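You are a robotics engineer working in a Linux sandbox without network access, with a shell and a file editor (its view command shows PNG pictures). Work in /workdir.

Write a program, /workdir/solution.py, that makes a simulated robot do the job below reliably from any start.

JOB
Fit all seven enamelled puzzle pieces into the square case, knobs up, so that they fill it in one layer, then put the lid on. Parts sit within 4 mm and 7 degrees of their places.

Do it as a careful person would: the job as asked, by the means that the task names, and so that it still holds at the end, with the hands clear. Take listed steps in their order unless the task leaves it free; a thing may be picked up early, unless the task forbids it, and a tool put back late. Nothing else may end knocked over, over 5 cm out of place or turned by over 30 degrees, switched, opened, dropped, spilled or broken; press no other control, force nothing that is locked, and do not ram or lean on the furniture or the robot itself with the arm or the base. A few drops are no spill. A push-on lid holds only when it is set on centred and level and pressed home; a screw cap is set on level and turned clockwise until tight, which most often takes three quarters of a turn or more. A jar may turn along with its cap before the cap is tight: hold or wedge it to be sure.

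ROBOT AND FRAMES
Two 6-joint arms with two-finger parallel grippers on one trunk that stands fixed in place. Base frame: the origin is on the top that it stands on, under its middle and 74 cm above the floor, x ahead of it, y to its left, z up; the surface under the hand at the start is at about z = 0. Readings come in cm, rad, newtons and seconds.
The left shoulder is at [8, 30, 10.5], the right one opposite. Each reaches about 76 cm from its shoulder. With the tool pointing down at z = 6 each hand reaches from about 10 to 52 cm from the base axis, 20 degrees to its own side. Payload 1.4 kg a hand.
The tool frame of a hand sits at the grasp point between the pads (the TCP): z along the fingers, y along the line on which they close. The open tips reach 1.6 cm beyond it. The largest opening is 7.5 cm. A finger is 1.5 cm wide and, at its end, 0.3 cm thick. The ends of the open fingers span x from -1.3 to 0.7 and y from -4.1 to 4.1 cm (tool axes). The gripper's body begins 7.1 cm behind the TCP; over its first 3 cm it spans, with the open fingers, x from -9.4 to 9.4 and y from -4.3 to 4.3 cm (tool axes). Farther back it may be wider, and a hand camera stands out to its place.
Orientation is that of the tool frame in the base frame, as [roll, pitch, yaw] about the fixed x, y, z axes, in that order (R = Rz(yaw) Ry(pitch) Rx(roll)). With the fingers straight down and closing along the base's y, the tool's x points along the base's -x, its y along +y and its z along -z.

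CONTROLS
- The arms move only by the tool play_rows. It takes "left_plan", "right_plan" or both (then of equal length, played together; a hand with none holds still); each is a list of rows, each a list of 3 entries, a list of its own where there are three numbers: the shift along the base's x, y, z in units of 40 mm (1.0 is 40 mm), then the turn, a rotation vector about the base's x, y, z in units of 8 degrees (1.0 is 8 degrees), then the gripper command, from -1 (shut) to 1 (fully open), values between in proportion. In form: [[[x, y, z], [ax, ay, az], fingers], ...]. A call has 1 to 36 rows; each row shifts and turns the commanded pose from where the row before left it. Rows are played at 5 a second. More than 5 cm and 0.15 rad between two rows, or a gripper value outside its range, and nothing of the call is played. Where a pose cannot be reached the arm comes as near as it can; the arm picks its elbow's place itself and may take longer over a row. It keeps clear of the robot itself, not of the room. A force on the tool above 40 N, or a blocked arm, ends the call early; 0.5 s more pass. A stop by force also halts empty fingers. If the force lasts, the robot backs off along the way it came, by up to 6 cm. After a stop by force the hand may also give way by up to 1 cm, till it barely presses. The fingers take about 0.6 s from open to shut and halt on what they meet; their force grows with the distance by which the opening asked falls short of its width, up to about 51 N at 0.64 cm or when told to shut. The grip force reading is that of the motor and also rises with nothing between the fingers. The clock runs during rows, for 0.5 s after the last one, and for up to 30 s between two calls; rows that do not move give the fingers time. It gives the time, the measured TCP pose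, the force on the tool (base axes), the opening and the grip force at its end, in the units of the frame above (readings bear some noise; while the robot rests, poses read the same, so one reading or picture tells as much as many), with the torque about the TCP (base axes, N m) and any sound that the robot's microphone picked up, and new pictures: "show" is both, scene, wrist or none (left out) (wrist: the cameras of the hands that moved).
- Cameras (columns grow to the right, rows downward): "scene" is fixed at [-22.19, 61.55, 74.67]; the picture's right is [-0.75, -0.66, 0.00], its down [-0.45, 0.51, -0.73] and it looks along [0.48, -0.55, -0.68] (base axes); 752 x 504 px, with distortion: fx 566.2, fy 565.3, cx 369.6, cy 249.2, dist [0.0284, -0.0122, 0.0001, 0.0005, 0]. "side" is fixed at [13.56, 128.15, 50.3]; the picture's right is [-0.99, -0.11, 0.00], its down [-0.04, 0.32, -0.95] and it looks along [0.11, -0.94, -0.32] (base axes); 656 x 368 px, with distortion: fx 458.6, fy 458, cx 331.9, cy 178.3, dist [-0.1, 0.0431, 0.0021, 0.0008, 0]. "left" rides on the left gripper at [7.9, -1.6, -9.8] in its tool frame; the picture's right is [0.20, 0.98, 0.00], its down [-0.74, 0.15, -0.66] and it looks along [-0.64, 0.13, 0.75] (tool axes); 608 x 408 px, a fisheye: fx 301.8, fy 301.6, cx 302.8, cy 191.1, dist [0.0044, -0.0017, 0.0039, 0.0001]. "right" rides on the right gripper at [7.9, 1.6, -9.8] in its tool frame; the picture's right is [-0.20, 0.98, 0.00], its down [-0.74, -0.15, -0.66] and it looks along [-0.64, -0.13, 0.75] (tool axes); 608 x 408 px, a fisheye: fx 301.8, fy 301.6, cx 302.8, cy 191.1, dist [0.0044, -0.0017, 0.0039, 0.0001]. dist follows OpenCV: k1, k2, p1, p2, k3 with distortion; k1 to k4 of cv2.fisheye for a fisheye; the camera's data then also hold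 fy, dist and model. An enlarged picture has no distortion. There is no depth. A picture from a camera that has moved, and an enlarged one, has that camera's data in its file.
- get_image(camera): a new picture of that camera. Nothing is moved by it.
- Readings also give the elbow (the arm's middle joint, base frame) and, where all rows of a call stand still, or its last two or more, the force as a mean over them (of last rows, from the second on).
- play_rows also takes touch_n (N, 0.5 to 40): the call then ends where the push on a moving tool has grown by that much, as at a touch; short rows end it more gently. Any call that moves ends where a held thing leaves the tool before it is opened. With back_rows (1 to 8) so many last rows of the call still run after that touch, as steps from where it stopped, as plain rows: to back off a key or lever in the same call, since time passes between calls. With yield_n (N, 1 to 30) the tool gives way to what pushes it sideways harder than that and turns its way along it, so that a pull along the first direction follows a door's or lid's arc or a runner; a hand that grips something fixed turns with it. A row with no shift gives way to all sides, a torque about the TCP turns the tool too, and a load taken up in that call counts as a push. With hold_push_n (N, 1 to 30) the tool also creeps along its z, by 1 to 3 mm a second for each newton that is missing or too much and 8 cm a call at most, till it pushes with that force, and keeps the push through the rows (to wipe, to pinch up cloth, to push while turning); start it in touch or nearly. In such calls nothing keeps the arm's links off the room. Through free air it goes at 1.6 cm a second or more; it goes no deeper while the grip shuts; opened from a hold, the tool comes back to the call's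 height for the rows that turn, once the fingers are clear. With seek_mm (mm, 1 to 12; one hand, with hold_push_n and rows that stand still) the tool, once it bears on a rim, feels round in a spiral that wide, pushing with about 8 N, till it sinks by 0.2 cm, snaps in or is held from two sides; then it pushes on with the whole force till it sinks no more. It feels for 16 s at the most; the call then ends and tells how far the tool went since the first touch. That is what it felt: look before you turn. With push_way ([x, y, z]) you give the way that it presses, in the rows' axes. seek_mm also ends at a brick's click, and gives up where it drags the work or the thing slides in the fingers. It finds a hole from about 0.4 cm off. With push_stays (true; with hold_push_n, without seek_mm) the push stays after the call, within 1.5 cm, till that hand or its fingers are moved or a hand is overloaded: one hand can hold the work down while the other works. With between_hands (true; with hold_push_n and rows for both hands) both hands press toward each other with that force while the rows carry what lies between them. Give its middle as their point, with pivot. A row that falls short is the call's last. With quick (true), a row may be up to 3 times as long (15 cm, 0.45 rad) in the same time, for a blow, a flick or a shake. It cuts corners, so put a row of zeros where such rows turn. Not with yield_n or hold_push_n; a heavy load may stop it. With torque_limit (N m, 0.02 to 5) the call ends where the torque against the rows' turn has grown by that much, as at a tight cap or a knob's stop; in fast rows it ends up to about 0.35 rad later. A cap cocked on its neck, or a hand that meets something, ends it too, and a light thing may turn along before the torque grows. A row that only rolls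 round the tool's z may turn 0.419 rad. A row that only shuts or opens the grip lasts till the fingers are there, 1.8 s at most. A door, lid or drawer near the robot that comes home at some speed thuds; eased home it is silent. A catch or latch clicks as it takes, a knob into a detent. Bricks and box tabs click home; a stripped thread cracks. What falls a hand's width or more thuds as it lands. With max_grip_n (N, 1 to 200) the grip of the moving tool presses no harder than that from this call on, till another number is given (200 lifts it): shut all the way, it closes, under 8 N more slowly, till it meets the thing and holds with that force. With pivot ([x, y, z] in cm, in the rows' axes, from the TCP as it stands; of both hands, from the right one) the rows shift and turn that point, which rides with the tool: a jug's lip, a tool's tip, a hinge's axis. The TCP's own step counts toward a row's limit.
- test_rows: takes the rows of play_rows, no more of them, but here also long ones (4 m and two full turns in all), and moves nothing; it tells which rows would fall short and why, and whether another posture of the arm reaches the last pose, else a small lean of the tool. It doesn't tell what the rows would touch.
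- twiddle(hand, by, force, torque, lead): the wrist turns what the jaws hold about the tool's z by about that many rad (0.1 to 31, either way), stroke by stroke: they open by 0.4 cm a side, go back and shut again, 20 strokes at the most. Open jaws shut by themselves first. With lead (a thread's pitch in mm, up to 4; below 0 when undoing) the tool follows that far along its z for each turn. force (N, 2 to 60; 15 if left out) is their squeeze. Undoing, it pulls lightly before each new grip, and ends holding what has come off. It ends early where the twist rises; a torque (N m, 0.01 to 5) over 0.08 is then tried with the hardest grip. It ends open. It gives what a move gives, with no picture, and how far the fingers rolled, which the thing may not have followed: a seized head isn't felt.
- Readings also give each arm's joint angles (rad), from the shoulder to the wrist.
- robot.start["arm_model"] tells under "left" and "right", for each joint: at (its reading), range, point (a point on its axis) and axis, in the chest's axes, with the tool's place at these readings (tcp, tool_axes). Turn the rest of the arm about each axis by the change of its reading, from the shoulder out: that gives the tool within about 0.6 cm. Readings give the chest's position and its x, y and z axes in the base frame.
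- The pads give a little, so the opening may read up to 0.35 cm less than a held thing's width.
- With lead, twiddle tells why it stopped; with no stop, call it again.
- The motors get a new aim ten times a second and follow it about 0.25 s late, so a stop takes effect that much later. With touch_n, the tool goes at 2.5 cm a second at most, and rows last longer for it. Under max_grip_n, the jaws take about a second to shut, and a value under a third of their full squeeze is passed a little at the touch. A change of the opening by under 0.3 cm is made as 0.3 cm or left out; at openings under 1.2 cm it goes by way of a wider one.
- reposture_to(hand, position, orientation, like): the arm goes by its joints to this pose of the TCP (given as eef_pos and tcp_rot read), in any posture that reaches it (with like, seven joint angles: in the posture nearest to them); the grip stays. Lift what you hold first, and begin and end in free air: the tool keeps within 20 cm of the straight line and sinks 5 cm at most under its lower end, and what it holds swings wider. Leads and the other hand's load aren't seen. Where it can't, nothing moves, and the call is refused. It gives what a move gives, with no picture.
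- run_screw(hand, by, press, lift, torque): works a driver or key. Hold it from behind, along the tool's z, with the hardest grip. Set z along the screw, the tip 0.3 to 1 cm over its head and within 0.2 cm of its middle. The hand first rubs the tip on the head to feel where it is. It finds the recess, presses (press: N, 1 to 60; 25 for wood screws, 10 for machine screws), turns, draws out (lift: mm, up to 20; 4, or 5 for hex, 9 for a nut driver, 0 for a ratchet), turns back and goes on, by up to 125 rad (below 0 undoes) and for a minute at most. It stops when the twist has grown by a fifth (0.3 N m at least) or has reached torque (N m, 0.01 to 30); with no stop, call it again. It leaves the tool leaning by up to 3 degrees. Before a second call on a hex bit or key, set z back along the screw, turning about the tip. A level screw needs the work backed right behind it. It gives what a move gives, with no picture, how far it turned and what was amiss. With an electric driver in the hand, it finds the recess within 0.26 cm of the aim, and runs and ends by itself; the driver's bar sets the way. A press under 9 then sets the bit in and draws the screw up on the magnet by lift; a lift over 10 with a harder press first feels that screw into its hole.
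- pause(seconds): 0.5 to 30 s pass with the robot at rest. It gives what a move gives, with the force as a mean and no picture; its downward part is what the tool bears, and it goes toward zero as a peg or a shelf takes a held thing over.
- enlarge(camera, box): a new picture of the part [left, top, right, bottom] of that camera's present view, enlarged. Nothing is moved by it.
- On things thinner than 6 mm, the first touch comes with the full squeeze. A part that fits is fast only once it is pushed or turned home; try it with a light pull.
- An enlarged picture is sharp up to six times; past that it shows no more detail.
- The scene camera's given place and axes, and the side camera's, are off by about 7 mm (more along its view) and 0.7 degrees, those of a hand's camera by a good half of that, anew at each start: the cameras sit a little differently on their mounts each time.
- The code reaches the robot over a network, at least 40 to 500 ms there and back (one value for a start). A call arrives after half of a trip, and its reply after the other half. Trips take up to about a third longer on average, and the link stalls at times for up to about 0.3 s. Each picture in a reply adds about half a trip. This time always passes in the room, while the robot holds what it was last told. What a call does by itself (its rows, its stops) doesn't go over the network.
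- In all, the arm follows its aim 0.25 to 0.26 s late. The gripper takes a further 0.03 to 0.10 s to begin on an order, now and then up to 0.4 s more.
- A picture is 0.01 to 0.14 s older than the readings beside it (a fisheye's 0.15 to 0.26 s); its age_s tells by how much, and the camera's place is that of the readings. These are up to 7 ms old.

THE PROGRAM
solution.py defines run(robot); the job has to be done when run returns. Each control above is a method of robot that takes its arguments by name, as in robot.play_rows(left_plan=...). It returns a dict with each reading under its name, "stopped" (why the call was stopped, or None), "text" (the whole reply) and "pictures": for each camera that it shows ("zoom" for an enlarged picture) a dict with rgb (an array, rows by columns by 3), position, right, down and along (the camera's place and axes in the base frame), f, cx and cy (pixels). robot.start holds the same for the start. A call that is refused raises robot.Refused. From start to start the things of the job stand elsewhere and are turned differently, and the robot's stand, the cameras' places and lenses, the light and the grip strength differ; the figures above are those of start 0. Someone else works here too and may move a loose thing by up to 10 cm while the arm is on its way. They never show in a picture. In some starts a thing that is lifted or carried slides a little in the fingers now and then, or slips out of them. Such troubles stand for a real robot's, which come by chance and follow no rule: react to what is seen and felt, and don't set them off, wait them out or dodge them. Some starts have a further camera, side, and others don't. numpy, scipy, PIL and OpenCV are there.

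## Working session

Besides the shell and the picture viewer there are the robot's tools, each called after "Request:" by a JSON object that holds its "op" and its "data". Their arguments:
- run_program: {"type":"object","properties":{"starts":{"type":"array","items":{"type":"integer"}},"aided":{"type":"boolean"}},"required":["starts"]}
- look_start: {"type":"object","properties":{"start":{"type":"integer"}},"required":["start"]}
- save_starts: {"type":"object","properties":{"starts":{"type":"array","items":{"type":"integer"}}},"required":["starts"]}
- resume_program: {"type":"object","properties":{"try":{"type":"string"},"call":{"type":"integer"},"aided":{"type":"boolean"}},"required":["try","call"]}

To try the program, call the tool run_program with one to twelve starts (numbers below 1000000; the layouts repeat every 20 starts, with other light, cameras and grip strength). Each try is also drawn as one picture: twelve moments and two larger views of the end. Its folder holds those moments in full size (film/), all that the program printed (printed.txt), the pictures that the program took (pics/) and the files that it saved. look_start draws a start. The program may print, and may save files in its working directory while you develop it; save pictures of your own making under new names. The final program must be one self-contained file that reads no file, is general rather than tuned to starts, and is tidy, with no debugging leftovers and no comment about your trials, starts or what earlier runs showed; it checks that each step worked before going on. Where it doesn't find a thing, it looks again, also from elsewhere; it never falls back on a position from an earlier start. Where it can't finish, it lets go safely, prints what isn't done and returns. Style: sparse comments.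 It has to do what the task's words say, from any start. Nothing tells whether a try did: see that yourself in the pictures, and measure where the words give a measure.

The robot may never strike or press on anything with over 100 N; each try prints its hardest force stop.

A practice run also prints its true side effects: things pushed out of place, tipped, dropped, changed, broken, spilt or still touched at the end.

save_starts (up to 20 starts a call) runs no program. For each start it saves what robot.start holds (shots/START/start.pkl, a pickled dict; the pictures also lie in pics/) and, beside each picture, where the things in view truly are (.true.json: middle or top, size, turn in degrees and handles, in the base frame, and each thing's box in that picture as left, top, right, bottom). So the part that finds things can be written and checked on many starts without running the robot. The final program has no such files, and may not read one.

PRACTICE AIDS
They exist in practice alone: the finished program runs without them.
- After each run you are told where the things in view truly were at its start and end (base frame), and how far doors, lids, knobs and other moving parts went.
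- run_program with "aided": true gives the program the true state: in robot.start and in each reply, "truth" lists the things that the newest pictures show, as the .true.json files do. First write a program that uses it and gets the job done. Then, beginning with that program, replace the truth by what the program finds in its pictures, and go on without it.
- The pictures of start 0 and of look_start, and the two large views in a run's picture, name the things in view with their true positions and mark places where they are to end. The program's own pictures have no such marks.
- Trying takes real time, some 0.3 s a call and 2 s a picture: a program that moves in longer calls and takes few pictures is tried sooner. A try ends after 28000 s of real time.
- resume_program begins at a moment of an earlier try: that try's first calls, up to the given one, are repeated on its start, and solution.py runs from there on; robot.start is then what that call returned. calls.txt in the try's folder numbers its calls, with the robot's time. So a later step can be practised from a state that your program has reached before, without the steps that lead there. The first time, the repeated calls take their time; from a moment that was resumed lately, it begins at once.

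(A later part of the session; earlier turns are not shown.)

```bash
cd /workdir/dev; cat src/a_geom.py src/b_models.py
```

```text
"""Fits the seven enamelled tangram pieces into their case and puts the lid on.

Lengths are in cm, angles in rad, poses are 4x4 matrices. The frame of a piece
or of the lid lies in its top face under the knob, that of the case under its middle.
"""
import itertools
from collections import namedtuple

import cv2
import numpy as np
from numpy.linalg import inv, norm
from scipy.optimize import linear_sum_assignment
from scipy.spatial import ConvexHull
from scipy.spatial.transform import Rotation

# ---------------------------------------------------------------- geometry

UP = np.array([0.0, 0.0, 1.0])


def pose(shift=(0, 0, 0), turn=(0, 0, 0)):
    """Pose(s) from a shift and a rotation vector."""
    shift, turn = np.broadcast_arrays(np.asarray(shift, float), np.asarray(turn, float))
    T = np.zeros(shift.shape[:-1] + (4, 4))
    T[..., :3, :3] = Rotation.from_rotvec(turn.reshape(-1, 3).copy()).as_matrix().reshape(shift.shape + (3,))
    T[..., :3, 3] = shift
    T[..., 3, 3] = 1
    return T


def spin(angle, axis=2):
    return pose(turn=np.multiply.outer(angle, np.eye(3)[axis]))


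def flat(x, y, z, yaw):
    return pose([x, y, z], [0, 0, yaw])


def lifted(T, height):
    return pose([0, 0, height]) @ T


def unpose(T):
    return np.r_[T[:3, 3], Rotation.from_matrix(T[:3, :3]).as_rotvec()]


def step(A, B):
    """Shift and rotation vector, in base axes, that take pose A to pose B."""
    return np.r_[B[:3, 3] - A[:3, 3], unpose(B @ inv(A))[3:]]


def stepped(T, d):
    return pose(T[:3, 3] + d[..., :3], d[..., 3:]) @ pose(-T[:3, 3]) @ T


def apply(T, points):
    return points @ np.swapaxes(T[..., :3, :3], -1, -2) + T[..., None, :3, 3]


def yaw_of(T):
    return np.arctan2(T[1, 0] - T[0, 1], T[0, 0] + T[1, 1])


def tilt_of(T):
    return np.arccos(np.clip(T[2, 2], -1, 1))


def unit(v):
    return v / norm(v, axis=-1, keepdims=True)


def at_height(outline, z):
    return np.c_[outline, np.full(len(outline), float(z))]


def prism(outline, low, high):
    return np.r_[at_height(outline, low), at_height(outline, high)]


def circle(radius, n=10):
    a = np.arange(n) * 2 * np.pi / n
    return radius * np.c_[np.cos(a), np.sin(a)]


def square(half):
    return half * np.array([(-1.0, -1), (1, -1), (1, 1), (-1, 1)])


def inset(outline, d):
    e = unit(np.roll(outline, -1, 0) - outline)
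    n = np.c_[-e[:, 1], e[:, 0]]
    m = np.roll(n, 1, 0)
    return outline + d * (n + m) / (1 + (n * m).sum(1, keepdims=True))


def solid(points):
    """The convex hull as rows (normal, offset), negative inside."""
    return np.unique(ConvexHull(points).equations.round(6), axis=0)


def column(outline):
    """The sides of an outline, without top or bottom."""
    planes = solid(prism(outline, 0, 1))
    return planes[np.abs(planes[:, 2]) < 0.5]


def outside(planes, points):
    return (points @ planes[:, :3].T + planes[:, 3]).max(-1)


def hidden(points, eye, solids, margin):
    out = np.zeros(len(points), bool)
    for planes in solids:
        start = points @ planes[:, :3].T + planes[:, 3] - margin
        rate = (eye - points) @ planes[:, :3].T + 1e-9
        t = -start / rate
        out |= np.where(rate < 0, t, 0).max(1).clip(0) < np.where(rate > 0, t, 1).min(1).clip(max=1)
    return out


# -------------------------------------------------------------- kinematics

SHOULDER = {"left": np.array([6.0, 30, 10.5]), "right": np.array([6.0, -30, 10.5])}
LINKS = np.array([(0, 0, 0), (2, 0, 0), (0, 0, 26.4), (-6, 0, 24.5), (0, 0, 7.4), (0, 0, 0), (4.4, 0, 16.63)])
AXES = np.array([(0, 0, 1), (0, 1, 0), (0, 1, 0), (0, 1, 0), (-1, 0, 0), (0, 0, 1), (0, 0, 0)], float)
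LOWEST = np.array([-2.58, -1.53, 0.035, -1.536, -1.53, -2.059])
HIGHEST = np.array([2.58, 2.05, 3.05, 1.536, 1.53, 2.059])
MIRROR = {"left": np.ones(6), "right": np.array([-1, 1, 1, 1, -1, -1])}
DOWN = spin(np.pi, 1)


def joint_angles(reply, side):
    j = reply[side + "_joint angles"]
    return np.array([-j[0], j[1], j[3], j[4], j[5] - np.pi / 2, -j[6]]) * MIRROR[side]


def chain(side, q):
    """The frames of the six joints and of the tool."""
    joints = pose(LINKS, AXES * np.r_[q, 0][:, None])
    return np.array(list(itertools.accumulate(joints, np.matmul, initial=pose(SHOULDER[side])))[1:])


def forward(side, q):
    return chain(side, q)[-1]


def inverse(side, T):
    """Joint angles for tool pose(s); nan beyond the arm's length."""
    X, Y, Z, p = np.moveaxis(T[..., :3, :], -1, 0)
    w = p - LINKS[6, 0] * X - LINKS[6, 2] * Z - SHOULDER[side]
    q1 = np.arctan2(w[..., 1], w[..., 0])

    def across(v):
        return v[..., 1] * np.cos(q1) - v[..., 0] * np.sin(q1)

    pitch = np.arctan2(Z[..., 0] * np.cos(q1) + Z[..., 1] * np.sin(q1), Z[..., 2]) % (2 * np.pi)
    r = np.hypot(w[..., 0], w[..., 1]) - LINKS[1, 0] - LINKS[4, 2] * np.sin(pitch)
    h = w[..., 2] - LINKS[4, 2] * np.cos(pitch)
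    upper, fore = norm(LINKS[2]), norm(LINKS[3])
    with np.errstate(invalid="ignore"):
        elbow = np.arccos((r * r + h * h - upper ** 2 - fore ** 2) / (2 * upper * fore))
    q2 = np.arctan2(r, h) - np.arctan2(fore * np.sin(elbow), upper + fore * np.cos(elbow))
    q3 = elbow - np.arctan2(LINKS[3, 0], LINKS[3, 2])
    q5 = np.arcsin(across(Z).clip(-1, 1))
    return np.stack([q1, q2, q3, pitch - q2 - q3, q5, np.arctan2(across(X), across(Y))], -1)


def joint_room(q):
    return np.nan_to_num(np.minimum(q - LOWEST, HIGHEST - q), nan=-1).min(-1)


def finger_corners(width):
    one = np.array([(x, y, z) for z, xs, thick in ((1.6, (-0.9, 0.4), 0.3), (0, (-2.3, 0.3), 0.7), (-5, (-7, -0.9), 3.1))
                    for x in xs for y in (width / 2, width / 2 + thick)])
    return one, one * [1, -1, 1]


def hand_solids(T, width):
    body = prism(square(1) * [6.2, 4.3] - [3.2, 0], -18, -5.5)
    return [solid(corners) @ inv(T) for corners in (*finger_corners(width), body)]


# ------------------------------------------------------------------ models

GOLD, BRASS, WOOD = (205, 175, 80), (165, 130, 48), (110, 45, 30)
BLUE, GREEN, TEAL, PINK = (16, 20, 120), (14, 100, 55), (20, 135, 150), (215, 128, 158)
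RED, YELLOW, WHITE = (165, 24, 12), (205, 170, 9), (220, 217, 208)
GRID = 3.6
FLOOR, LEDGE, RIM = 0.9, 2.1, 2.8
CASE_OUTER, CASE_INNER = 8.35, 7.25
SEARCH = 4


def blade(centre, angle, length, width, skew=1.93, n=14):
    t = np.linspace(0, 1, n + 1)
    x, y = length * t, width * np.abs(np.sin(np.pi * t ** skew)) ** 0.795
    return np.r_[np.c_[x, -y], np.c_[x, y][-2:0:-1]] @ spin(angle)[:2, :2].T + centre


def flower(centre, first, length, width, colour):
    return [(blade(centre, first + i * np.pi / 4, length, width), colour, True) for i in range(8)]


def sample(image, uv):
    rows = uv.reshape(len(uv), -1, 2).astype(np.float32)
    found = cv2.remap(image, rows, None, cv2.INTER_LINEAR, borderMode=cv2.BORDER_REPLICATE)
    return found.reshape(uv.shape[:-1] + image.shape[2:])


def tones(rgb, dull):
    """Log colours less a share of their brightness, so that shade matters little."""
    log = np.log(rgb + 35)
    return log - dull * log.mean(-1, keepdims=True)


def peak(score, value):
    """For each row, the best place by score and its offset in steps, refined on value."""
    i, j = np.arange(len(score)), score[:, 1:-1].argmax(1) + 1
    a, b, c = value[i, j - 1], value[i, j], value[i, j + 1]
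    offset = j - SEARCH + np.clip(0.5 * (a - c) / np.minimum(a - 2 * b + c, -1e-6), -1, 1)
    return (i, j), offset, b >= np.maximum(a, c)


def strips(points, normals, tangents, h, half, width):
    across = np.arange(-half, half + 1)[:, None, None] * h
    along = np.array([-1, 0, 1])[:, None] * width
    return points[:, None, None] + normals[:, None, None] * across + tangents[:, None, None] * along


class Enamel:
    """A piece or the lid: its shape, its painted top and the contours on it."""

    RES, HALF = 60, 5

    def __init__(self, name, outline, thickness, knob, symmetry, rim_colour, shapes):
        self.name, self.outline, self.thickness, self.symmetry = name, outline, thickness, symmetry
        self.knob_radius, self.top = knob
        self.radius = norm(outline, axis=1).max()
        self.corners, self.footprint = prism(outline, -thickness, 0), column(outline)
        self.solids = [solid(self.corners), solid(prism(circle(self.knob_radius * 1.05), 0, self.top))]
        self.origin = self.radius + 1.5
        size = int(2 * self.origin * self.RES)
        image = np.full((3 * size, 3 * size, 3), rim_colour, np.uint8)
        layer = np.zeros(image.shape[:2], np.uint8)
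        for j, (shape, colour, gilded) in enumerate(shapes):
            pixels = [np.round((3 * self.pixels(shape) + 1) * 16).astype(np.int32)]
            cv2.fillPoly(image, pixels, colour, shift=4)
            cv2.fillPoly(layer, pixels, j, shift=4)
            if gilded:
                cv2.polylines(image, pixels, True, GOLD, 8, shift=4)
        self.image = cv2.resize(image, (size, size), interpolation=cv2.INTER_AREA).astype(np.float32)
        layer = cv2.dilate(layer[1::3, 1::3], np.ones((5, 5), np.uint8))
        found = []
        for j, (shape, _, _) in enumerate(shapes):
            ring = np.r_[shape, shape[:1]]
            run = np.r_[0, norm(np.diff(ring, axis=0), axis=1).cumsum()]
            for s in np.arange(0.05, run[-1], 0.12 + 0.025 * self.radius):
                k = np.searchsorted(run, s) - 1
                tangent = unit(ring[k + 1] - ring[k])
                point = ring[k] + tangent * (s - run[k])
                u, v = self.pixels(point).round().astype(int)
                if layer[v, u] <= j and norm(point) > self.knob_radius + 0.15:
                    found.append(np.r_[point, 0, tangent, 0, j])
        found = np.array(found)
        self.points, self.tangents = found[:, :3], found[:, 3:6]
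        self.normals = np.cross(self.tangents, UP)
        self.telling = found[:, 6] < len(shapes) - 8
        # Brass mirrors its surroundings, so only the tint tells it from the enamel.
        self.dull = np.where((found[:, 6] == 0) & (rim_colour == BRASS), 0.9, 0.2)[:, None, None]
        self.cache = {}

    def pixels(self, points):
        return (points[..., :2] + self.origin) * self.RES

    def colours(self, points, blur):
        if blur not in self.cache:
            self.cache[blur] = cv2.GaussianBlur(self.image, (0, 0), blur * self.RES)
        return sample(self.cache[blur], self.pixels(points))

    def contours(self, picture, T, h, solids):
        """Matches colour profiles across the contours: points, tangents, shifts, weights, visibility."""
        lines = self.points, self.normals, self.tangents
        own = strips(*lines, h, self.HALF, h)
        mask = (outside(self.footprint, own[:, :, 1]) < h) & (norm(own[:, :, 1], axis=-1) > self.knob_radius)

        def varying(profiles):
            m = mask[:, None, None]
            return (profiles - (profiles * m).sum(-1, keepdims=True) / m.sum(-1, keepdims=True)) * m

        expected = varying(tones(self.colours(own, 0.9 * h).mean(2), self.dull).swapaxes(1, 2)[:, None])
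        seen = picture.colours(apply(T, strips(*lines, h, self.HALF + SEARCH, h)), 0.9 * h).mean(2)
        windows = varying(np.lib.stride_tricks.sliding_window_view(tones(seen, self.dull), 2 * self.HALF + 1, axis=1))
        match = (windows * expected).sum((2, 3)) / (norm(windows, axis=(2, 3)) + 0.04) / (norm(expected, axis=(2, 3)) + 0.01)
        best, offset, sharp = peak(match, match)
        visible = picture.shows(apply(T, self.points), solids + [self.solids[1] @ inv(T)], 0.03 + h)
        weight = np.clip((match[best] - 0.55) / 0.3, 0, 1) * sharp * visible
        glare = (seen[:, self.HALF + SEARCH - 1:][:, :3].min((1, 2)) > 200) & (weight < 0.3)
        return self.points, self.tangents, self.normals * offset[:, None] * h, weight, visible & self.telling & ~glare


def redness(rgb):
    """About 1 on the red wood of case and lid, in shade and sheen alike; 0 or less on table, felt and brass."""
    return (np.log(rgb + 12) @ np.float32([1, -1.8, 0.8])).clip(-0.15, 0.35) / 0.35


class Case:
    """The case, known by the outer and inner edges of its red wood."""

    name, symmetry, thickness, top = "case", 4, 0.0, RIM
    outline = square(CASE_OUTER)
    radius = CASE_OUTER * 2 ** 0.5
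    corners, footprint = prism(outline, 0, RIM), column(outline)
    solids = [solid(apply(spin(k * np.pi / 2), prism(square(1) * [0.25, CASE_INNER + 0.5] + [CASE_INNER + 0.25, 0], 0, RIM - 0.1)))
              for k in range(4)]
    SECTION = np.array([(CASE_OUTER, 0.93), (CASE_OUTER, LEDGE), (7.75, 2.66), (7.61, RIM),
                        (7.39, RIM), (CASE_INNER, 2.66), (CASE_INNER, 0.92)])

    def contours(self, picture, T, h, solids):
        eye = (inv(T) @ picture.pose)[:3, 3]
        edges = []
        for out, tangent in spin(np.arange(4) * np.pi / 2)[:, :3, :2].swapaxes(1, 2):
            bearing = np.arctan2(self.SECTION[:, 0] - eye @ out, eye[2] - self.SECTION[:, 1])
            for j, sign in ((bearing[:4].argmax(), 1), (4 + bearing[4:].argmin(), -1)):
                r, z = self.SECTION[j]
                points = out * r + z * UP + np.linspace(0.5 - r, r - 0.5, 28)[:, None] * tangent
                at_rim = points + (eye - points) * (RIM - z) / (eye[2] - z)
                clear = (np.abs(at_rim @ tangent) < CASE_INNER - 0.3) | (sign > 0)
                edges.append(np.c_[points, sign * unit(np.cross(tangent, eye - points)), 0 * points + tangent][clear])
        points, normals, tangents = np.hsplit(np.concatenate(edges), 3)
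        seen = picture.colours(apply(T, strips(points, normals, tangents, h, 3 + SEARCH, 0.15)), 0.7 * h).mean(2)
        windows = np.lib.stride_tricks.sliding_window_view(seen, 7, axis=1)
        wood, beyond = windows[..., :2].mean(-1), windows[..., 5:].mean(-1)
        drop = redness(wood) - redness(beyond)
        slope = ((windows[..., 4] - windows[..., 2]) * unit(beyond - wood + 1e-3)).sum(-1)
        if h > 0.1:
            slope = drop = redness(windows[..., 2]) - redness(windows[..., 4])
        gate = np.clip((drop - 0.3) / 0.4, 0, 1)
        best, offset, sharp = peak(gate * slope, slope)
        visible = picture.shows(apply(T, points), solids, 0.1 + 2 * h)
        return points, tangents, normals * offset[:, None] * h, gate[best] * sharp * visible, visible


def piece(name, corners, symmetry, ground, leaf, petal, petal_size, leaf_sizes):
    nominal = np.array(corners, float) * GRID
    if len(nominal) == 3:
        nominal[:, 1] -= nominal[2, 1] * (2 ** 0.5 - 1)
    reach = norm(nominal, axis=1)
    shapes = [(inset(nominal, 0.2 if ground == YELLOW else 0.228), ground, False)]
    for corner, far in zip(nominal, reach > reach.mean()):
        size = leaf_sizes[0 if far else -1]
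        shapes.append((blade((0, 0), np.arctan2(corner[1], corner[0]), *size, skew=1.59), leaf, True))
    shapes += flower((0, 0), 0, *petal_size, petal)
    return Enamel(name, inset(nominal, 0.06), 1.8, (0.6, 1.6), symmetry, BRASS, shapes)


def lid():
    shapes = [(square(6.98), GOLD, False), (square(6.83), TEAL, False)]
    for centre in square(4.695):
        shapes += flower(centre, 0, 1.608, 0.341, PINK) + [(circle(0.37, 16) + centre, YELLOW, False)]
    shapes += flower((0, 0), np.pi / 8, 4.954, 1.048, BLUE) + flower((0, 0), 0, 3.978, 0.852, WHITE)
    shapes += flower((0, 0), np.pi / 8, 2.577, 0.544, RED)
    return Enamel("lid", square(CASE_OUTER), 2.9, (0.95, 2.2), 4, WOOD, shapes)


HALF_SQUARE = np.array([(-1, 0), (1, 0), (0, 1)])
LARGE = piece("large triangle", 2 * HALF_SQUARE, 1, BLUE, GREEN, PINK, (2.645, 0.58), [(5.625, 0.553), (3.005, 0.614)])
MEDIUM = piece("medium triangle", 2 ** 0.5 * HALF_SQUARE, 1, RED, GREEN, WHITE, (1.78, 0.375), [(3.98, 0.404), (2.153, 0.404)])
SMALL = piece("small triangle", HALF_SQUARE, 1, YELLOW, GREEN, RED, (1.135, 0.24), [(2.805, 0.286), (1.513, 0.29)])
SQUARE = piece("square", [(-1, 0), (0, -1), (1, 0), (0, 1)], 4, WHITE, GREEN, BLUE, (2.175, 0.448), [(2.578, 0.469)])
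SLANTED = piece("slanted piece", [(-0.5, -0.5), (1.5, -0.5), (0.5, 0.5), (-1.5, 0.5)], 2, GREEN, TEAL, YELLOW,
                (1.462, 0.304), [(4.105, 0.355), (1.84, 0.359)])
LID, CASE = lid(), Case()
PIECE_TOP, LID_TOP = FLOOR + LARGE.thickness, LEDGE + LID.thickness
```

```bash
cd /workdir/dev; cat src/c_vision.py
```

```text
# ------------------------------------------------------------------ vision


class Picture:
    """A picture with its lens; the eye that took it tells where the camera is thought to be."""

    def __init__(self, data, eye):
        self.data, self.eye = data, eye
        self.size = np.array(data["rgb"].shape[1::-1])
        self.blurred = {}

    @property
    def pose(self):
        return self.eye.camera

    def project(self, points):
        c = (points - self.pose[:3, 3]) @ self.pose[:3, :3]
        r = np.hypot(c[..., 0], c[..., 1]) + 1e-9
        k = self.data.get("dist", (0, 0))
        t = np.arctan2(r, c[..., 2]) if self.data.get("model") == "fisheye" else r / np.maximum(c[..., 2], 0.3 * r)
        higher = k[2] + k[3] * t * t if len(k) == 4 else 0
        scale = t * (1 + t * t * (k[0] + t * t * (k[1] + t * t * higher))) / r
        focal = self.data["f"], self.data.get("fy", self.data["f"])
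        return c[..., :2] * scale[..., None] * focal + (self.data["cx"], self.data["cy"])

    def pixel_size(self, point):
        return norm(point - self.pose[:3, 3]) / self.data["f"]

    def colours(self, points, blur):
        """Colours at points of the room, smoothed by about blur cm."""
        pixels = blur / self.pixel_size(points.reshape(-1, 3)[::17].mean(0))
        sigma = 1.25 ** round(np.log(max(pixels ** 2 - 1.0, 0.1)) / 2 / np.log(1.25))
        if sigma not in self.blurred:
            self.blurred[sigma] = cv2.GaussianBlur(self.data["rgb"].astype(np.float32), (0, 0), sigma)
        return sample(self.blurred[sigma], self.project(points))

    def shows(self, points, solids=(), margin=0.0):
        uv = self.project(points)
        framed = ((uv > 3) & (uv < self.size - 4)).all(1)
        return framed & ~hidden(points, self.pose[:3, 3], self.eye.solids + list(solids), margin)


class Fit:
    """A pose fitted to a picture; info is its inverse covariance, as a shift and turn in its own frame."""

    def __init__(self, T, info, matched, visible):
        self.pose, self.info, self.matched = T, info, len(matched)
        self.quality = len(matched) / max(len(visible), 25)
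        by_direction = np.linalg.eigvals(np.linalg.solve(visible.T @ visible + 4 * np.eye(2), matched.T @ matched))
        self.good = self.quality > 0.5 and by_direction.real.min() > 0.3

    def turn_to(self, model, T):
        """Picks, of the poses that look alike, the one nearest to T."""
        period = 2 * np.pi / model.symmetry
        turn = spin(round(yaw_of(inv(self.pose) @ T) / period) * period)
        own = np.kron(np.eye(2), turn[:3, :3])
        self.pose, self.info = self.pose @ turn, own.T @ self.info @ own


class Guess:
    """A pose and how far it may be off: shifts and turns along its own axes or those of the pose axes."""

    def __init__(self, T, spread=(1.5, 1.5, 1.5, 0.15, 0.15, 0.2), axes=None):
        own = np.eye(6) if axes is None else np.kron(np.eye(2), axes[:3, :3].T @ T[:3, :3])
        self.pose, self.info = T, own.T @ np.diag(np.array(spread) ** -2.0) @ own


def fit(picture, parts, guess, solids=(), start=None, coarsest=0.16):
    """Fits a rigid group of (model, place in the group) to its contours, from coarse to fine."""
    T, eye = guess.pose if start is None else start, picture.pose[:3, 3]
    finest = max(0.03, 1.1 * picture.pixel_size(T[:3, 3]))
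    levels = [h for h in (0.32, 0.16, 0.08, 0.04) if finest <= h <= coarsest] or [0.16]
    for h in np.repeat(levels, 2):
        own = [[planes @ inv(T @ place) for planes in model.solids] for model, place in parts]
        found = []
        for i, (model, place) in enumerate(parts):
            blockers = sum(own[:i] + own[i + 1:], list(solids))
            points, tangents, shifts, weight, visible = model.contours(picture, T @ place, h, blockers)
            tangents = tangents @ place[:3, :3].T
            planes = unit(np.cross(apply(T @ place, points + shifts) - eye, tangents @ T[:3, :3].T))
            found.append(np.c_[apply(place, points), planes, tangents[:, :2], weight, visible])
        points, planes, tangents, weight, visible = np.hsplit(np.concatenate(found), [3, 6, 8, 9])
        for scale in (2, 2, 1, 1):
            error = ((apply(T, points) - eye) * planes).sum(1, keepdims=True)
            J = np.c_[planes @ T[:3, :3], np.cross(points, planes @ T[:3, :3])]
            w = weight / (1 + (error / (scale * h)) ** 2) ** 2 / (2 * h) ** 2
            info = J.T @ (J * w)
            d = -np.linalg.solve(info + guess.info, (J * w * error).sum(0) + guess.info @ unpose(inv(guess.pose) @ T))
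            T = T @ pose(d[:3], d[3:])
    matched = (visible > 0) & (weight > 0.3) & (np.abs(error) < h + 0.015)
    return Fit(T, info, tangents[matched[:, 0]], tangents[visible[:, 0] > 0])


def alone(model):
    return [(model, np.eye(4))]


def grid(half, spacing):
    x = np.arange(-int(half / spacing), int(half / spacing) + 1) * spacing
    return np.stack(np.broadcast_arrays(x[None], x[:, None], 0.0), -1)


def peaks(score, least, count):
    tops = np.argwhere((score == cv2.dilate(score, np.ones((7, 7), np.uint8))) & (score > least))
    return sorted(map(tuple, tops), key=lambda at: -score[at])[:count]


class Overview:
    """A picture laid flat over the table, to find places worth a closer look."""

    SPACING = 0.5
    POINTS = grid(78, SPACING)[:, 78:235] + [28, 0, 2.2]

    def __init__(self, picture):
        self.picture, self.rgb = picture, picture.colours(self.POINTS, 0.12)
        points = self.POINTS.reshape(-1, 3)
        steep = unit(picture.pose[:3, 3] - points)[:, 2] > 0.35
        steep[steep] = picture.shows(points[steep])
        self.visible = steep.reshape(self.POINTS.shape[:2])

    def free(self, solids):
        points, free, eye = self.POINTS[self.visible], self.visible.copy(), self.picture.pose[:3, 3]
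        free[free] = ~hidden(points + 4 * unit(points - eye), eye, solids, 0.7)
        return free

    def frames(self, solids):
        """Poses, from the camera, of square frames of red wood: the case or the lid."""
        wood = np.float32(redness(self.rgb).clip(0) * self.free(solids))
        yaws, scores = np.arange(9) * np.pi / 18, []
        for yaw in yaws:
            r = np.abs(apply(spin(-yaw), grid(13, self.SPACING))).max(-1)
            ring, beside = np.abs(r - 7.8) < 0.9, np.abs(r - 7.8) < 2.5
            scores.append(cv2.filter2D(wood, -1, ring / ring.sum() - 0.5 * beside / beside.sum()))
        best, which = np.max(scores, 0), np.argmax(scores, 0)
        return [inv(self.picture.pose) @ flat(*self.POINTS[at][:2], 0, yaws[which[at]]) for at in peaks(best, 0.2, 3)]

    def blobs(self, solids):
        """Places, from the camera, where the colour is none of the greys and tans of table and felt."""
        log = np.log(self.rgb + 25)
        tint, tan = log[..., ::2] - log[..., 1:2], np.array([0.5, -0.87])
        odd = norm(tint - (tint @ tan).clip(-0.1, 0.6)[..., None] * tan, axis=-1)
        odd = (odd - np.median(odd[self.visible]) - 0.08).clip(0, 0.2) * 5 * self.free(solids)
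        odd = cv2.GaussianBlur(np.float32(odd), (0, 0), 1.3 / self.SPACING)
        return [inv(self.picture.pose) @ pose(self.POINTS[at]) for at in peaks(odd, 0.06, 12)]


def relief(rgb, mask, spacing):
    """Colours relative to those around them, at even contrast; zero outside the mask."""
    mask = np.float32(mask)[..., None]

    def around(values):
        both = cv2.GaussianBlur(np.dstack([values * mask, mask]), (0, 0), 0.6 / spacing)
        return both[..., :-1] / (both[..., -1:] + 1e-3)

    detail = tones(rgb, 0.6)
    detail -= around(detail)
    return detail * mask / np.sqrt(around((detail ** 2).sum(-1, keepdims=True)) + 0.1 ** 2)


class Patch:
    """A part of a picture, laid flat in the plane of the pose T, in which to look for painted tops."""

    SPACING = 0.15

    def __init__(self, picture, T, half, solids=()):
        self.picture, self.pose, self.solids = picture, T, solids
        self.eye = (inv(T) @ picture.pose)[:3, 3]
        points = apply(T, grid(half, self.SPACING))
        shown = picture.shows(points.reshape(-1, 3), solids).reshape(points.shape[:2])
        self.relief = relief(picture.colours(points, 0.1), shown, self.SPACING)

    def scorer(self, model):
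        """A function that tells, for poses in the patch's frame, how well the model matches."""
        points = grid(model.radius, self.SPACING)
        top = (outside(model.footprint, points) < 0) & (norm(points, axis=-1) > model.knob_radius)
        expected, every = relief(model.colours(points, 0.1), top, self.SPACING), 1 + int(model.radius / 3.5)
        points, expected = (a[::every, ::every][top[::every, ::every]] for a in (points, expected))

        def score(poses):
            rays = np.float32(apply(poses.reshape(-1, 4, 4), points) - self.eye)
            uv = (self.eye[:2] - rays[..., :2] * self.eye[2] / rays[..., 2:]) / self.SPACING + len(self.relief) // 2
            return (sample(self.relief, uv).reshape(len(uv), -1) @ expected.ravel() / len(points)).reshape(poses.shape[:-2])

        return score

    def matches(self, model, reach, yaws, count):
        """The best few (score, pose), sought on a grid and then improved by trying nearby poses."""
        score, rng = self.scorer(model), np.random.default_rng(0)
        poses = pose(grid(reach, 0.2 + 0.03 * model.radius).reshape(-1, 1, 3), yaws[:, None] * UP)
        scores, found = np.array([score(row) for row in poses.swapaxes(0, 1)]).T, []
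        for _ in range(count):
            T = poses.reshape(-1, 4, 4)[scores.argmax()]
            scores[norm(poses - T, axis=(2, 3)) < 0.7] = -1
            for shrink in (1, 1, 1, 0.7, 0.7, 0.5, 0.35, 0.25):
                d = rng.normal(size=(60, 7)) * np.array([0.12, 0.12, 0, 0.12, 0.12, 0.06, 0.03]) * shrink
                d[0] = 0
                tried = pose(d[:, 6:] * (T[:3, 3] - self.eye)) @ T @ pose(d[:, :3], d[:, 3:6])
                T = tried[(score(tried) + 0.4 * tried[:, 2, 2]).argmax()]
            found.append((score(T), self.pose @ T))
        return sorted(found, key=lambda match: -match[0])


def identify(picture, spot, models, reach=3.0):
    """Models and fits of the things that lie near the spot, the best first."""
    patch, matches, fits = Patch(picture, pose(spot), max(model.radius for model in models) + reach + 1), [], []
    for model in models:
        yaws = np.arange(0, 2 * np.pi / model.symmetry - 0.01, np.pi / 12)
        matches += [(*match, model) for match in patch.matches(model, reach, yaws, 3)]
    for _, T, model in sorted(matches, key=lambda match: -match[0])[:3]:
        found = fit(picture, alone(model), Guess(flat(*T[:3, 3], yaw_of(T)), (1.5, 1.5, 1.5, 0.3, 0.3, 0.2)), start=T)
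        if found.good and picture.shows(apply(found.pose, model.points[model.telling])).mean() > 0.7:
            fits.append((model, found))
    fits.sort(key=lambda f: -f[1].quality)
    return [f for i, f in enumerate(fits) if all(norm(step(f[1].pose, g[1].pose)[:2]) > 2 for g in fits[:i])]


def locate(picture, parts, guess, solids=()):
    """Like fit, but also where the guess is a cm or two off."""
    model, fits = parts[0][0], [fit(picture, parts, guess, solids)]
    if fits[0].good and fits[0].quality > 0.75:
        return fits[0]
    if model is CASE:
        start = fit(picture, parts, guess, solids, coarsest=0.32).pose
        fits.append(fit(picture, parts, Guess(start), solids, coarsest=0.32))
    else:
        matches = Patch(picture, guess.pose, model.radius + 3, solids).matches(model, 2.2, np.arange(-2, 3) * 0.13, 4)
        fits += [fit(picture, parts, guess, solids, T) for _, T in matches[:2]]
    return max(fits, key=lambda found: (found.good, found.matched))
```

```bash
cd /workdir/dev; cat src/d_arm.py src/e_world.py
```

```text
# -------------------------------------------------------- cameras and arms


class Setback(Exception):
    """A step did not work, so things have to be looked at and planned again."""


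def camera_pose(data):
    axes = np.array([data["right"], data["down"], data["along"]]).T
    return pose(data["position"], Rotation.from_matrix(axes).as_rotvec())


class Eye:
    """A camera that is fixed in the room."""

    def __init__(self, robot, name):
        self.robot, self.name, self.solids = robot, name, []
        self.lens = robot.start["pictures"][name]
        self.camera = camera_pose(self.lens)

    def picture(self, data):
        DEBUG.picture(self, data)  #D
        return Picture(data, self)

    def look(self):
        return self.picture(self.robot.get_image(camera=self.name)["pictures"][self.name])

    def zoom(self, point, radius):
        """An enlarged picture round the point; the whole view if the point is not in it."""
        view = Picture(self.lens, self)
        uv = view.project(prism(circle(radius), -0.5, 0.5) + point)
        low, high = uv.min(0).clip(0).round(), np.minimum(uv.max(0), view.size).round()
        if (high - low).min() < 12 or (high - low).max() > 380:
            return self.look()
        return self.picture(self.robot.enlarge(camera=self.name, box=np.r_[low, high].astype(int).tolist())["pictures"]["zoom"])


class Arm(Eye):
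    """An arm with its camera. Joint angles are as read; hand and camera poses are corrected by the world's estimates."""

    def __init__(self, robot, side, world, states):
        super().__init__(robot, side)
        self.world, self.states = world, states
        self.q = joint_angles(robot.start, side)
        self.mount = inv(forward(side, self.q)) @ self.camera
        self.width, self.fingers = robot.start[side + "_width"], 1.0
        self.held = self.seen = self.hold = None
        self.lag = 0.0
        self.refresh()

    def refresh(self):
        steady, passing, mounting = self.world.errors[self.states].reshape(3, 6)
        self.offsets = steady + passing
        self.frames = chain(self.name, self.q + self.offsets)
        self.hand = self.frames[-1]
        self.camera = self.hand @ self.mount @ pose(mounting[:3], mounting[3:])
        self.solids = hand_solids(self.hand, self.width)
        if self.held:
            self.held.pose = self.camera @ self.seen
            self.hold = inv(self.hand) @ self.held.pose

    def carry(self, thing, T):
        """Notes that the thing is in the fingers, at the pose T; it rides with the camera from now on."""
        self.held, self.seen = thing, inv(self.camera) @ T
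        self.refresh()

    def read(self, reply):
        q = joint_angles(reply, self.name)
        self.world.arm_moved(self, np.abs(q - self.q))
        self.q, self.width = q, reply[self.name + "_width"]
        self.refresh()

    def play(self, steps, rest=2):
        """Plays shifts and turns of the commanded pose, then rests for some rows."""
        rows = [[(d[:3] / 4).tolist(), (np.degrees(d[3:]) / 8).tolist(), self.fingers]
                for d in list(steps) + [np.zeros(6)] * rest]
        for first in range(0, len(rows), 36):
            try:
                reply = self.robot.play_rows(**{self.name + "_plan": rows[first:first + 36]})
            except self.robot.Refused as refusal:
                raise Setback(f"a move was refused: {refusal}")
            self.read(reply)
            DEBUG.reply(self, reply)  #D
            if self.held and abs(self.width - 2 * self.held.model.knob_radius) > 0.5:
                lost, self.held = self.held, None
                self.world.doubt(lost)
                raise Setback(f"the {lost.model.name} is not in the fingers")
            if reply["stopped"] or "out of reach" in reply["text"]:
                raise Setback(f"the {self.name} arm was stopped: {reply['stopped'] or 'out of reach'}")

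    def follow(self, path, pace=3.0):
        """Moves through the joint angles of the path, by about pace cm a row at most."""
        self.ease()
        fine = [q for a, b in zip([self.q] + path, path) for q in np.linspace(a, b, int(np.abs(b - a).sum() / 0.012) + 2)[1:]]
        last, steps = forward(self.name, self.q), []
        for i, q in enumerate(fine):
            T = forward(self.name, q)
            d = step(last, T)
            if norm(d[:3]) > pace or norm(d[3:]) > 0.12 or i == len(fine) - 1:
                steps.append(d)
                last = T
        self.play(steps)

    def open_to(self, width):
        self.fingers = width / 3.75 - 1
        self.play([], rest=4)

    def joints_for(self, H):
        """Joint angles for the hand pose, leaned outward as far as the wrist's limit demands."""
        axis = unit(np.cross(H[:3, 3] - SHOULDER[self.name], UP))
        q = inverse(self.name, stepped(H, np.outer(np.arange(0, 0.9, 0.01), np.r_[0, 0, 0, axis]))) - self.offsets
        possible = joint_room(q) > 0.01
        if not possible.any():
            raise Setback(f"the {self.name} arm cannot reach a pose")
        return q[possible.argmax()]

    def outline(self, q):
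        """Corner points of the fingers and of what they hold."""
        points = np.concatenate(finger_corners(self.width))
        if self.held:
            points = np.r_[points, apply(self.hold, self.held.model.corners)]
        return apply(forward(self.name, q + self.offsets), points)

    def raised(self, q, floor):
        H = forward(self.name, q + self.offsets)
        for height in np.arange(0.4, 14, 0.4):
            if self.outline(q)[:, 2].min() >= floor:
                break
            q = self.joints_for(lifted(H, height))
        return q

    def travel(self, goal, descend=True):
        """Goes up, over whatever lies on the way, and down to the joint angles of the goal."""
        way = np.linspace(self.q, goal, int(np.abs(goal - self.q).max() / 0.15) + 2)
        floor = self.world.height_under([self.outline(q) for q in way], self.held) + 1.1
        way = np.linspace(self.raised(self.q, floor), self.raised(goal, floor), len(way))
        self.follow([self.raised(q, floor) for q in way] + [goal] * descend)

    def hover(self, H):
        """Goes to the hand pose, or as far above it as keeps the hand clear."""
        self.travel(self.joints_for(H), descend=False)

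    def steer(self, H, tolerance, tries=4):
        """Corrects the hand's pose by its readings; the soft joints take up part of each correction."""
        for _ in range(tries):
            q = self.joints_for(H)
            lack = step(forward(self.name, self.q), forward(self.name, q))
            DEBUG.note("steer", lack * [1, 1, 1, 57, 57, 57])  #D
            if norm(lack * [1, 1, 0.3, 2, 2, 5]) < tolerance:
                break
            self.follow([q if norm(lack[:3]) > 0.5 else self.q + 0.8 * (q - self.q)], pace=1.0)

    def lower(self, H, push=0.8):
        """Sinks toward the hand pose in short, corrected steps; returns the height that is left.

        Where something holds the hand up, the command goes push cm further, some 9 N a cm, till the next move.
        """
        most, spent, lag = np.repeat([0.4, 0.025], 3), np.zeros(6), -0.4
        while lag < push and self.hand[2, 3] > H[2, 3] + 0.12:
            height = self.hand[2, 3]
            d = (spent + 0.6 * (lag < 0.15) * step(self.hand, H)).clip(-most, most) - spent
            spent += d
            d[2] = -0.3
            self.play([d], rest=1)
            sunk = height - self.hand[2, 3]
            lag = 0 if sunk > 0.22 else lag + 0.3 - sunk
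            DEBUG.note("lower", step(self.hand, H) * [1, 1, 1, 57, 57, 57], lag, self.force)  #D
        self.lag = lag
        return self.hand[2, 3] - H[2, 3]

    def ease(self):
        lag, self.lag = self.lag, 0.0
        if lag > 0.3:
            self.play([np.r_[0.7 * lag * UP, 0, 0, 0]])

    def rise(self, height=3.0):
        self.follow([self.joints_for(lifted(self.hand, up)) for up in np.linspace(0, height, 4)[1:]], pace=1.0)


# ------------------------------------------------------------------- world


class Thing:
    def __init__(self, model, states):
        self.model, self.states = model, states
        self.pose = None
        self.sure = self.lead = False
        self.slot = self.place = None
        self.failed = []

    def solids(self):
        return [planes @ inv(self.pose) for planes in self.model.solids]

    def hull(self):
        return solid(apply(self.pose, self.model.corners))


class World:
    """A Kalman filter over the poses of the things and the errors of the arms' readings.

    Each arm has steady joint offsets, passing ones (play and sag) and an offset of its camera.
    """

    PASSING = np.radians([0.15, 0.2, 0.2, 0.25, 0.15, 0.15])

    def __init__(self):
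        models = CASE, LID, LARGE, LARGE, MEDIUM, SLANTED, SMALL, SMALL, SQUARE
        self.things = [Thing(model, slice(36 + 6 * i, 42 + 6 * i)) for i, model in enumerate(models)]
        self.case, self.lid, *self.pieces = self.things
        self.errors = np.zeros(36)
        spread = np.r_[[0.035] * 6, self.PASSING, 0.3, 0.3, 0.45, [0.007] * 3]
        self.cov = np.diag(np.r_[spread, spread, np.ones(6 * len(models))] ** 2)

    def anchor(self, thing, T):
        """Starts the thing's estimate anew; the case always stands level on the table."""
        spread = np.repeat([10.0, 0.5], 3)
        if thing is self.case:
            T, spread[2:5] = flat(T[0, 3], T[1, 3], 0, yaw_of(T)), (0.03, 0.001, 0.001)
        thing.pose, thing.sure, thing.lead = T, True, False
        self.cov[thing.states], self.cov[:, thing.states] = 0, 0
        self.cov[thing.states, thing.states] = np.diag(spread ** 2)
        self.carry_along()

    def doubt(self, thing):
        """The thing has to be found again; its last pose is the lead."""
        thing.sure, thing.lead, thing.slot, thing.place = False, True, None, None

    def seat(self, piece, slot, T):
        place = inv(self.case.pose) @ T
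        piece.slot, piece.place = slot, flat(*place[:2, 3], PIECE_TOP, yaw_of(place))
        self.carry_along()

    def nudged(self, thing):
        self.cov[thing.states, thing.states] += np.diag([0.2, 0.2, 0, 0, 0, 0.02]) ** 2

    def seated(self):
        return [thing for thing in self.pieces if thing.place is not None]

    def loose(self):
        return [thing for thing in self.pieces if thing.place is None]

    def missing(self):
        return [thing for thing in self.things if not thing.sure]

    def carry_along(self):
        for thing in self.seated():
            thing.pose = self.case.pose @ thing.place

    def arm_moved(self, arm, change):
        passing = np.arange(6, 12) + arm.states.start
        keep = np.exp(-change / [0.01, 0.2, 0.2, 0.2, 0.2, 0.2] - change.sum())
        self.errors[passing] *= keep
        self.cov[passing] *= keep[:, None]
        self.cov[:, passing] *= keep
        self.cov[passing, passing] += self.PASSING ** 2 * (1 - keep ** 2)

    def sensitivity(self, arm, thing, found):
        """How a fit from the arm's camera depends on the states, and its own noise."""
        def turning(axes, points):
            return np.c_[np.cross(axes, found.pose[:3, 3] - points), axes].T

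        joints = turning(np.einsum("jab,jb->ja", arm.frames[:6, :3, :3], AXES[:6]), arm.frames[:6, :3, 3])
        axes = arm.camera[:3, :3].T
        H = np.zeros((6, len(self.cov)))
        H[:, arm.states] = -np.c_[joints, joints, np.c_[axes, 0 * axes].T, turning(axes, arm.camera[:3, 3])]
        H[:, thing.states] = np.eye(6)
        own = np.kron(np.eye(2), found.pose[:3, :3])
        return H, own @ inv(found.info + 0.1 * np.eye(6)) @ own.T + np.diag(np.repeat([0.015, 0.002], 3) ** 2)

    def expects(self, arm, thing, found):
        H, noise = self.sensitivity(arm, thing, found)
        miss = step(thing.pose, found.pose)
        DEBUG.note("expects", arm.name, thing.model.name, found.quality, miss * [1, 1, 1, 57, 57, 57], miss @ np.linalg.solve(H @ self.cov @ H.T + noise, miss))  #D
        return miss @ np.linalg.solve(H @ self.cov @ H.T + noise, miss) < 40

    def absorb(self, arm, thing, found):
        if not (thing.sure and self.expects(arm, thing, found)):
            self.anchor(thing, found.pose)
        H, noise = self.sensitivity(arm, thing, found)
        gain = self.cov @ H.T @ inv(H @ self.cov @ H.T + noise)
        rest = np.eye(len(self.cov)) - gain @ H
        self.cov = rest @ self.cov @ rest.T + gain @ noise @ gain.T
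        change = gain @ step(thing.pose, found.pose)
        self.errors += change[:36]
        for other in self.things:
            if other.sure:
                other.pose = stepped(other.pose, change[other.states])
        self.carry_along()
        arm.refresh()

    def others(self, *skip):
        return [thing for thing in self.things if thing.sure and thing not in skip]

    def solids(self, *skip):
        return [planes for thing in self.others(*skip) for planes in thing.solids()]

    def lying_on(self, thing, *skip):
        """The loose things that lie on the thing, or in it."""
        def covers(other):
            edges = np.linspace(other.model.outline, np.roll(other.model.outline, 1, 0), 12).reshape(-1, 2)
            points = apply(inv(thing.pose) @ other.pose, at_height(edges, -other.model.thickness))
            over = outside(thing.model.footprint, points) < -0.3
            return over.any() and points[over, 2].mean() > -0.5

        return [other for other in self.others(thing, self.case, *self.seated(), *skip) if covers(other)]

    def height_under(self, outlines, skip):
        """The highest top near any of the outlines; that of the lid while something is not found."""
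        height = 6.0 if self.missing() else 1.5
        for thing in self.others(skip):
            for points in outlines:
                middle = points[:, :2].mean(0)
                if norm(thing.pose[:2, 3] - middle) < thing.model.radius + norm(points[:, :2] - middle, axis=1).max() + 2:
                    height = max(height, thing.pose[2, 3] + thing.model.top + 0.2 * np.sin(tilt_of(thing.pose)) * thing.model.radius)
        return height
```

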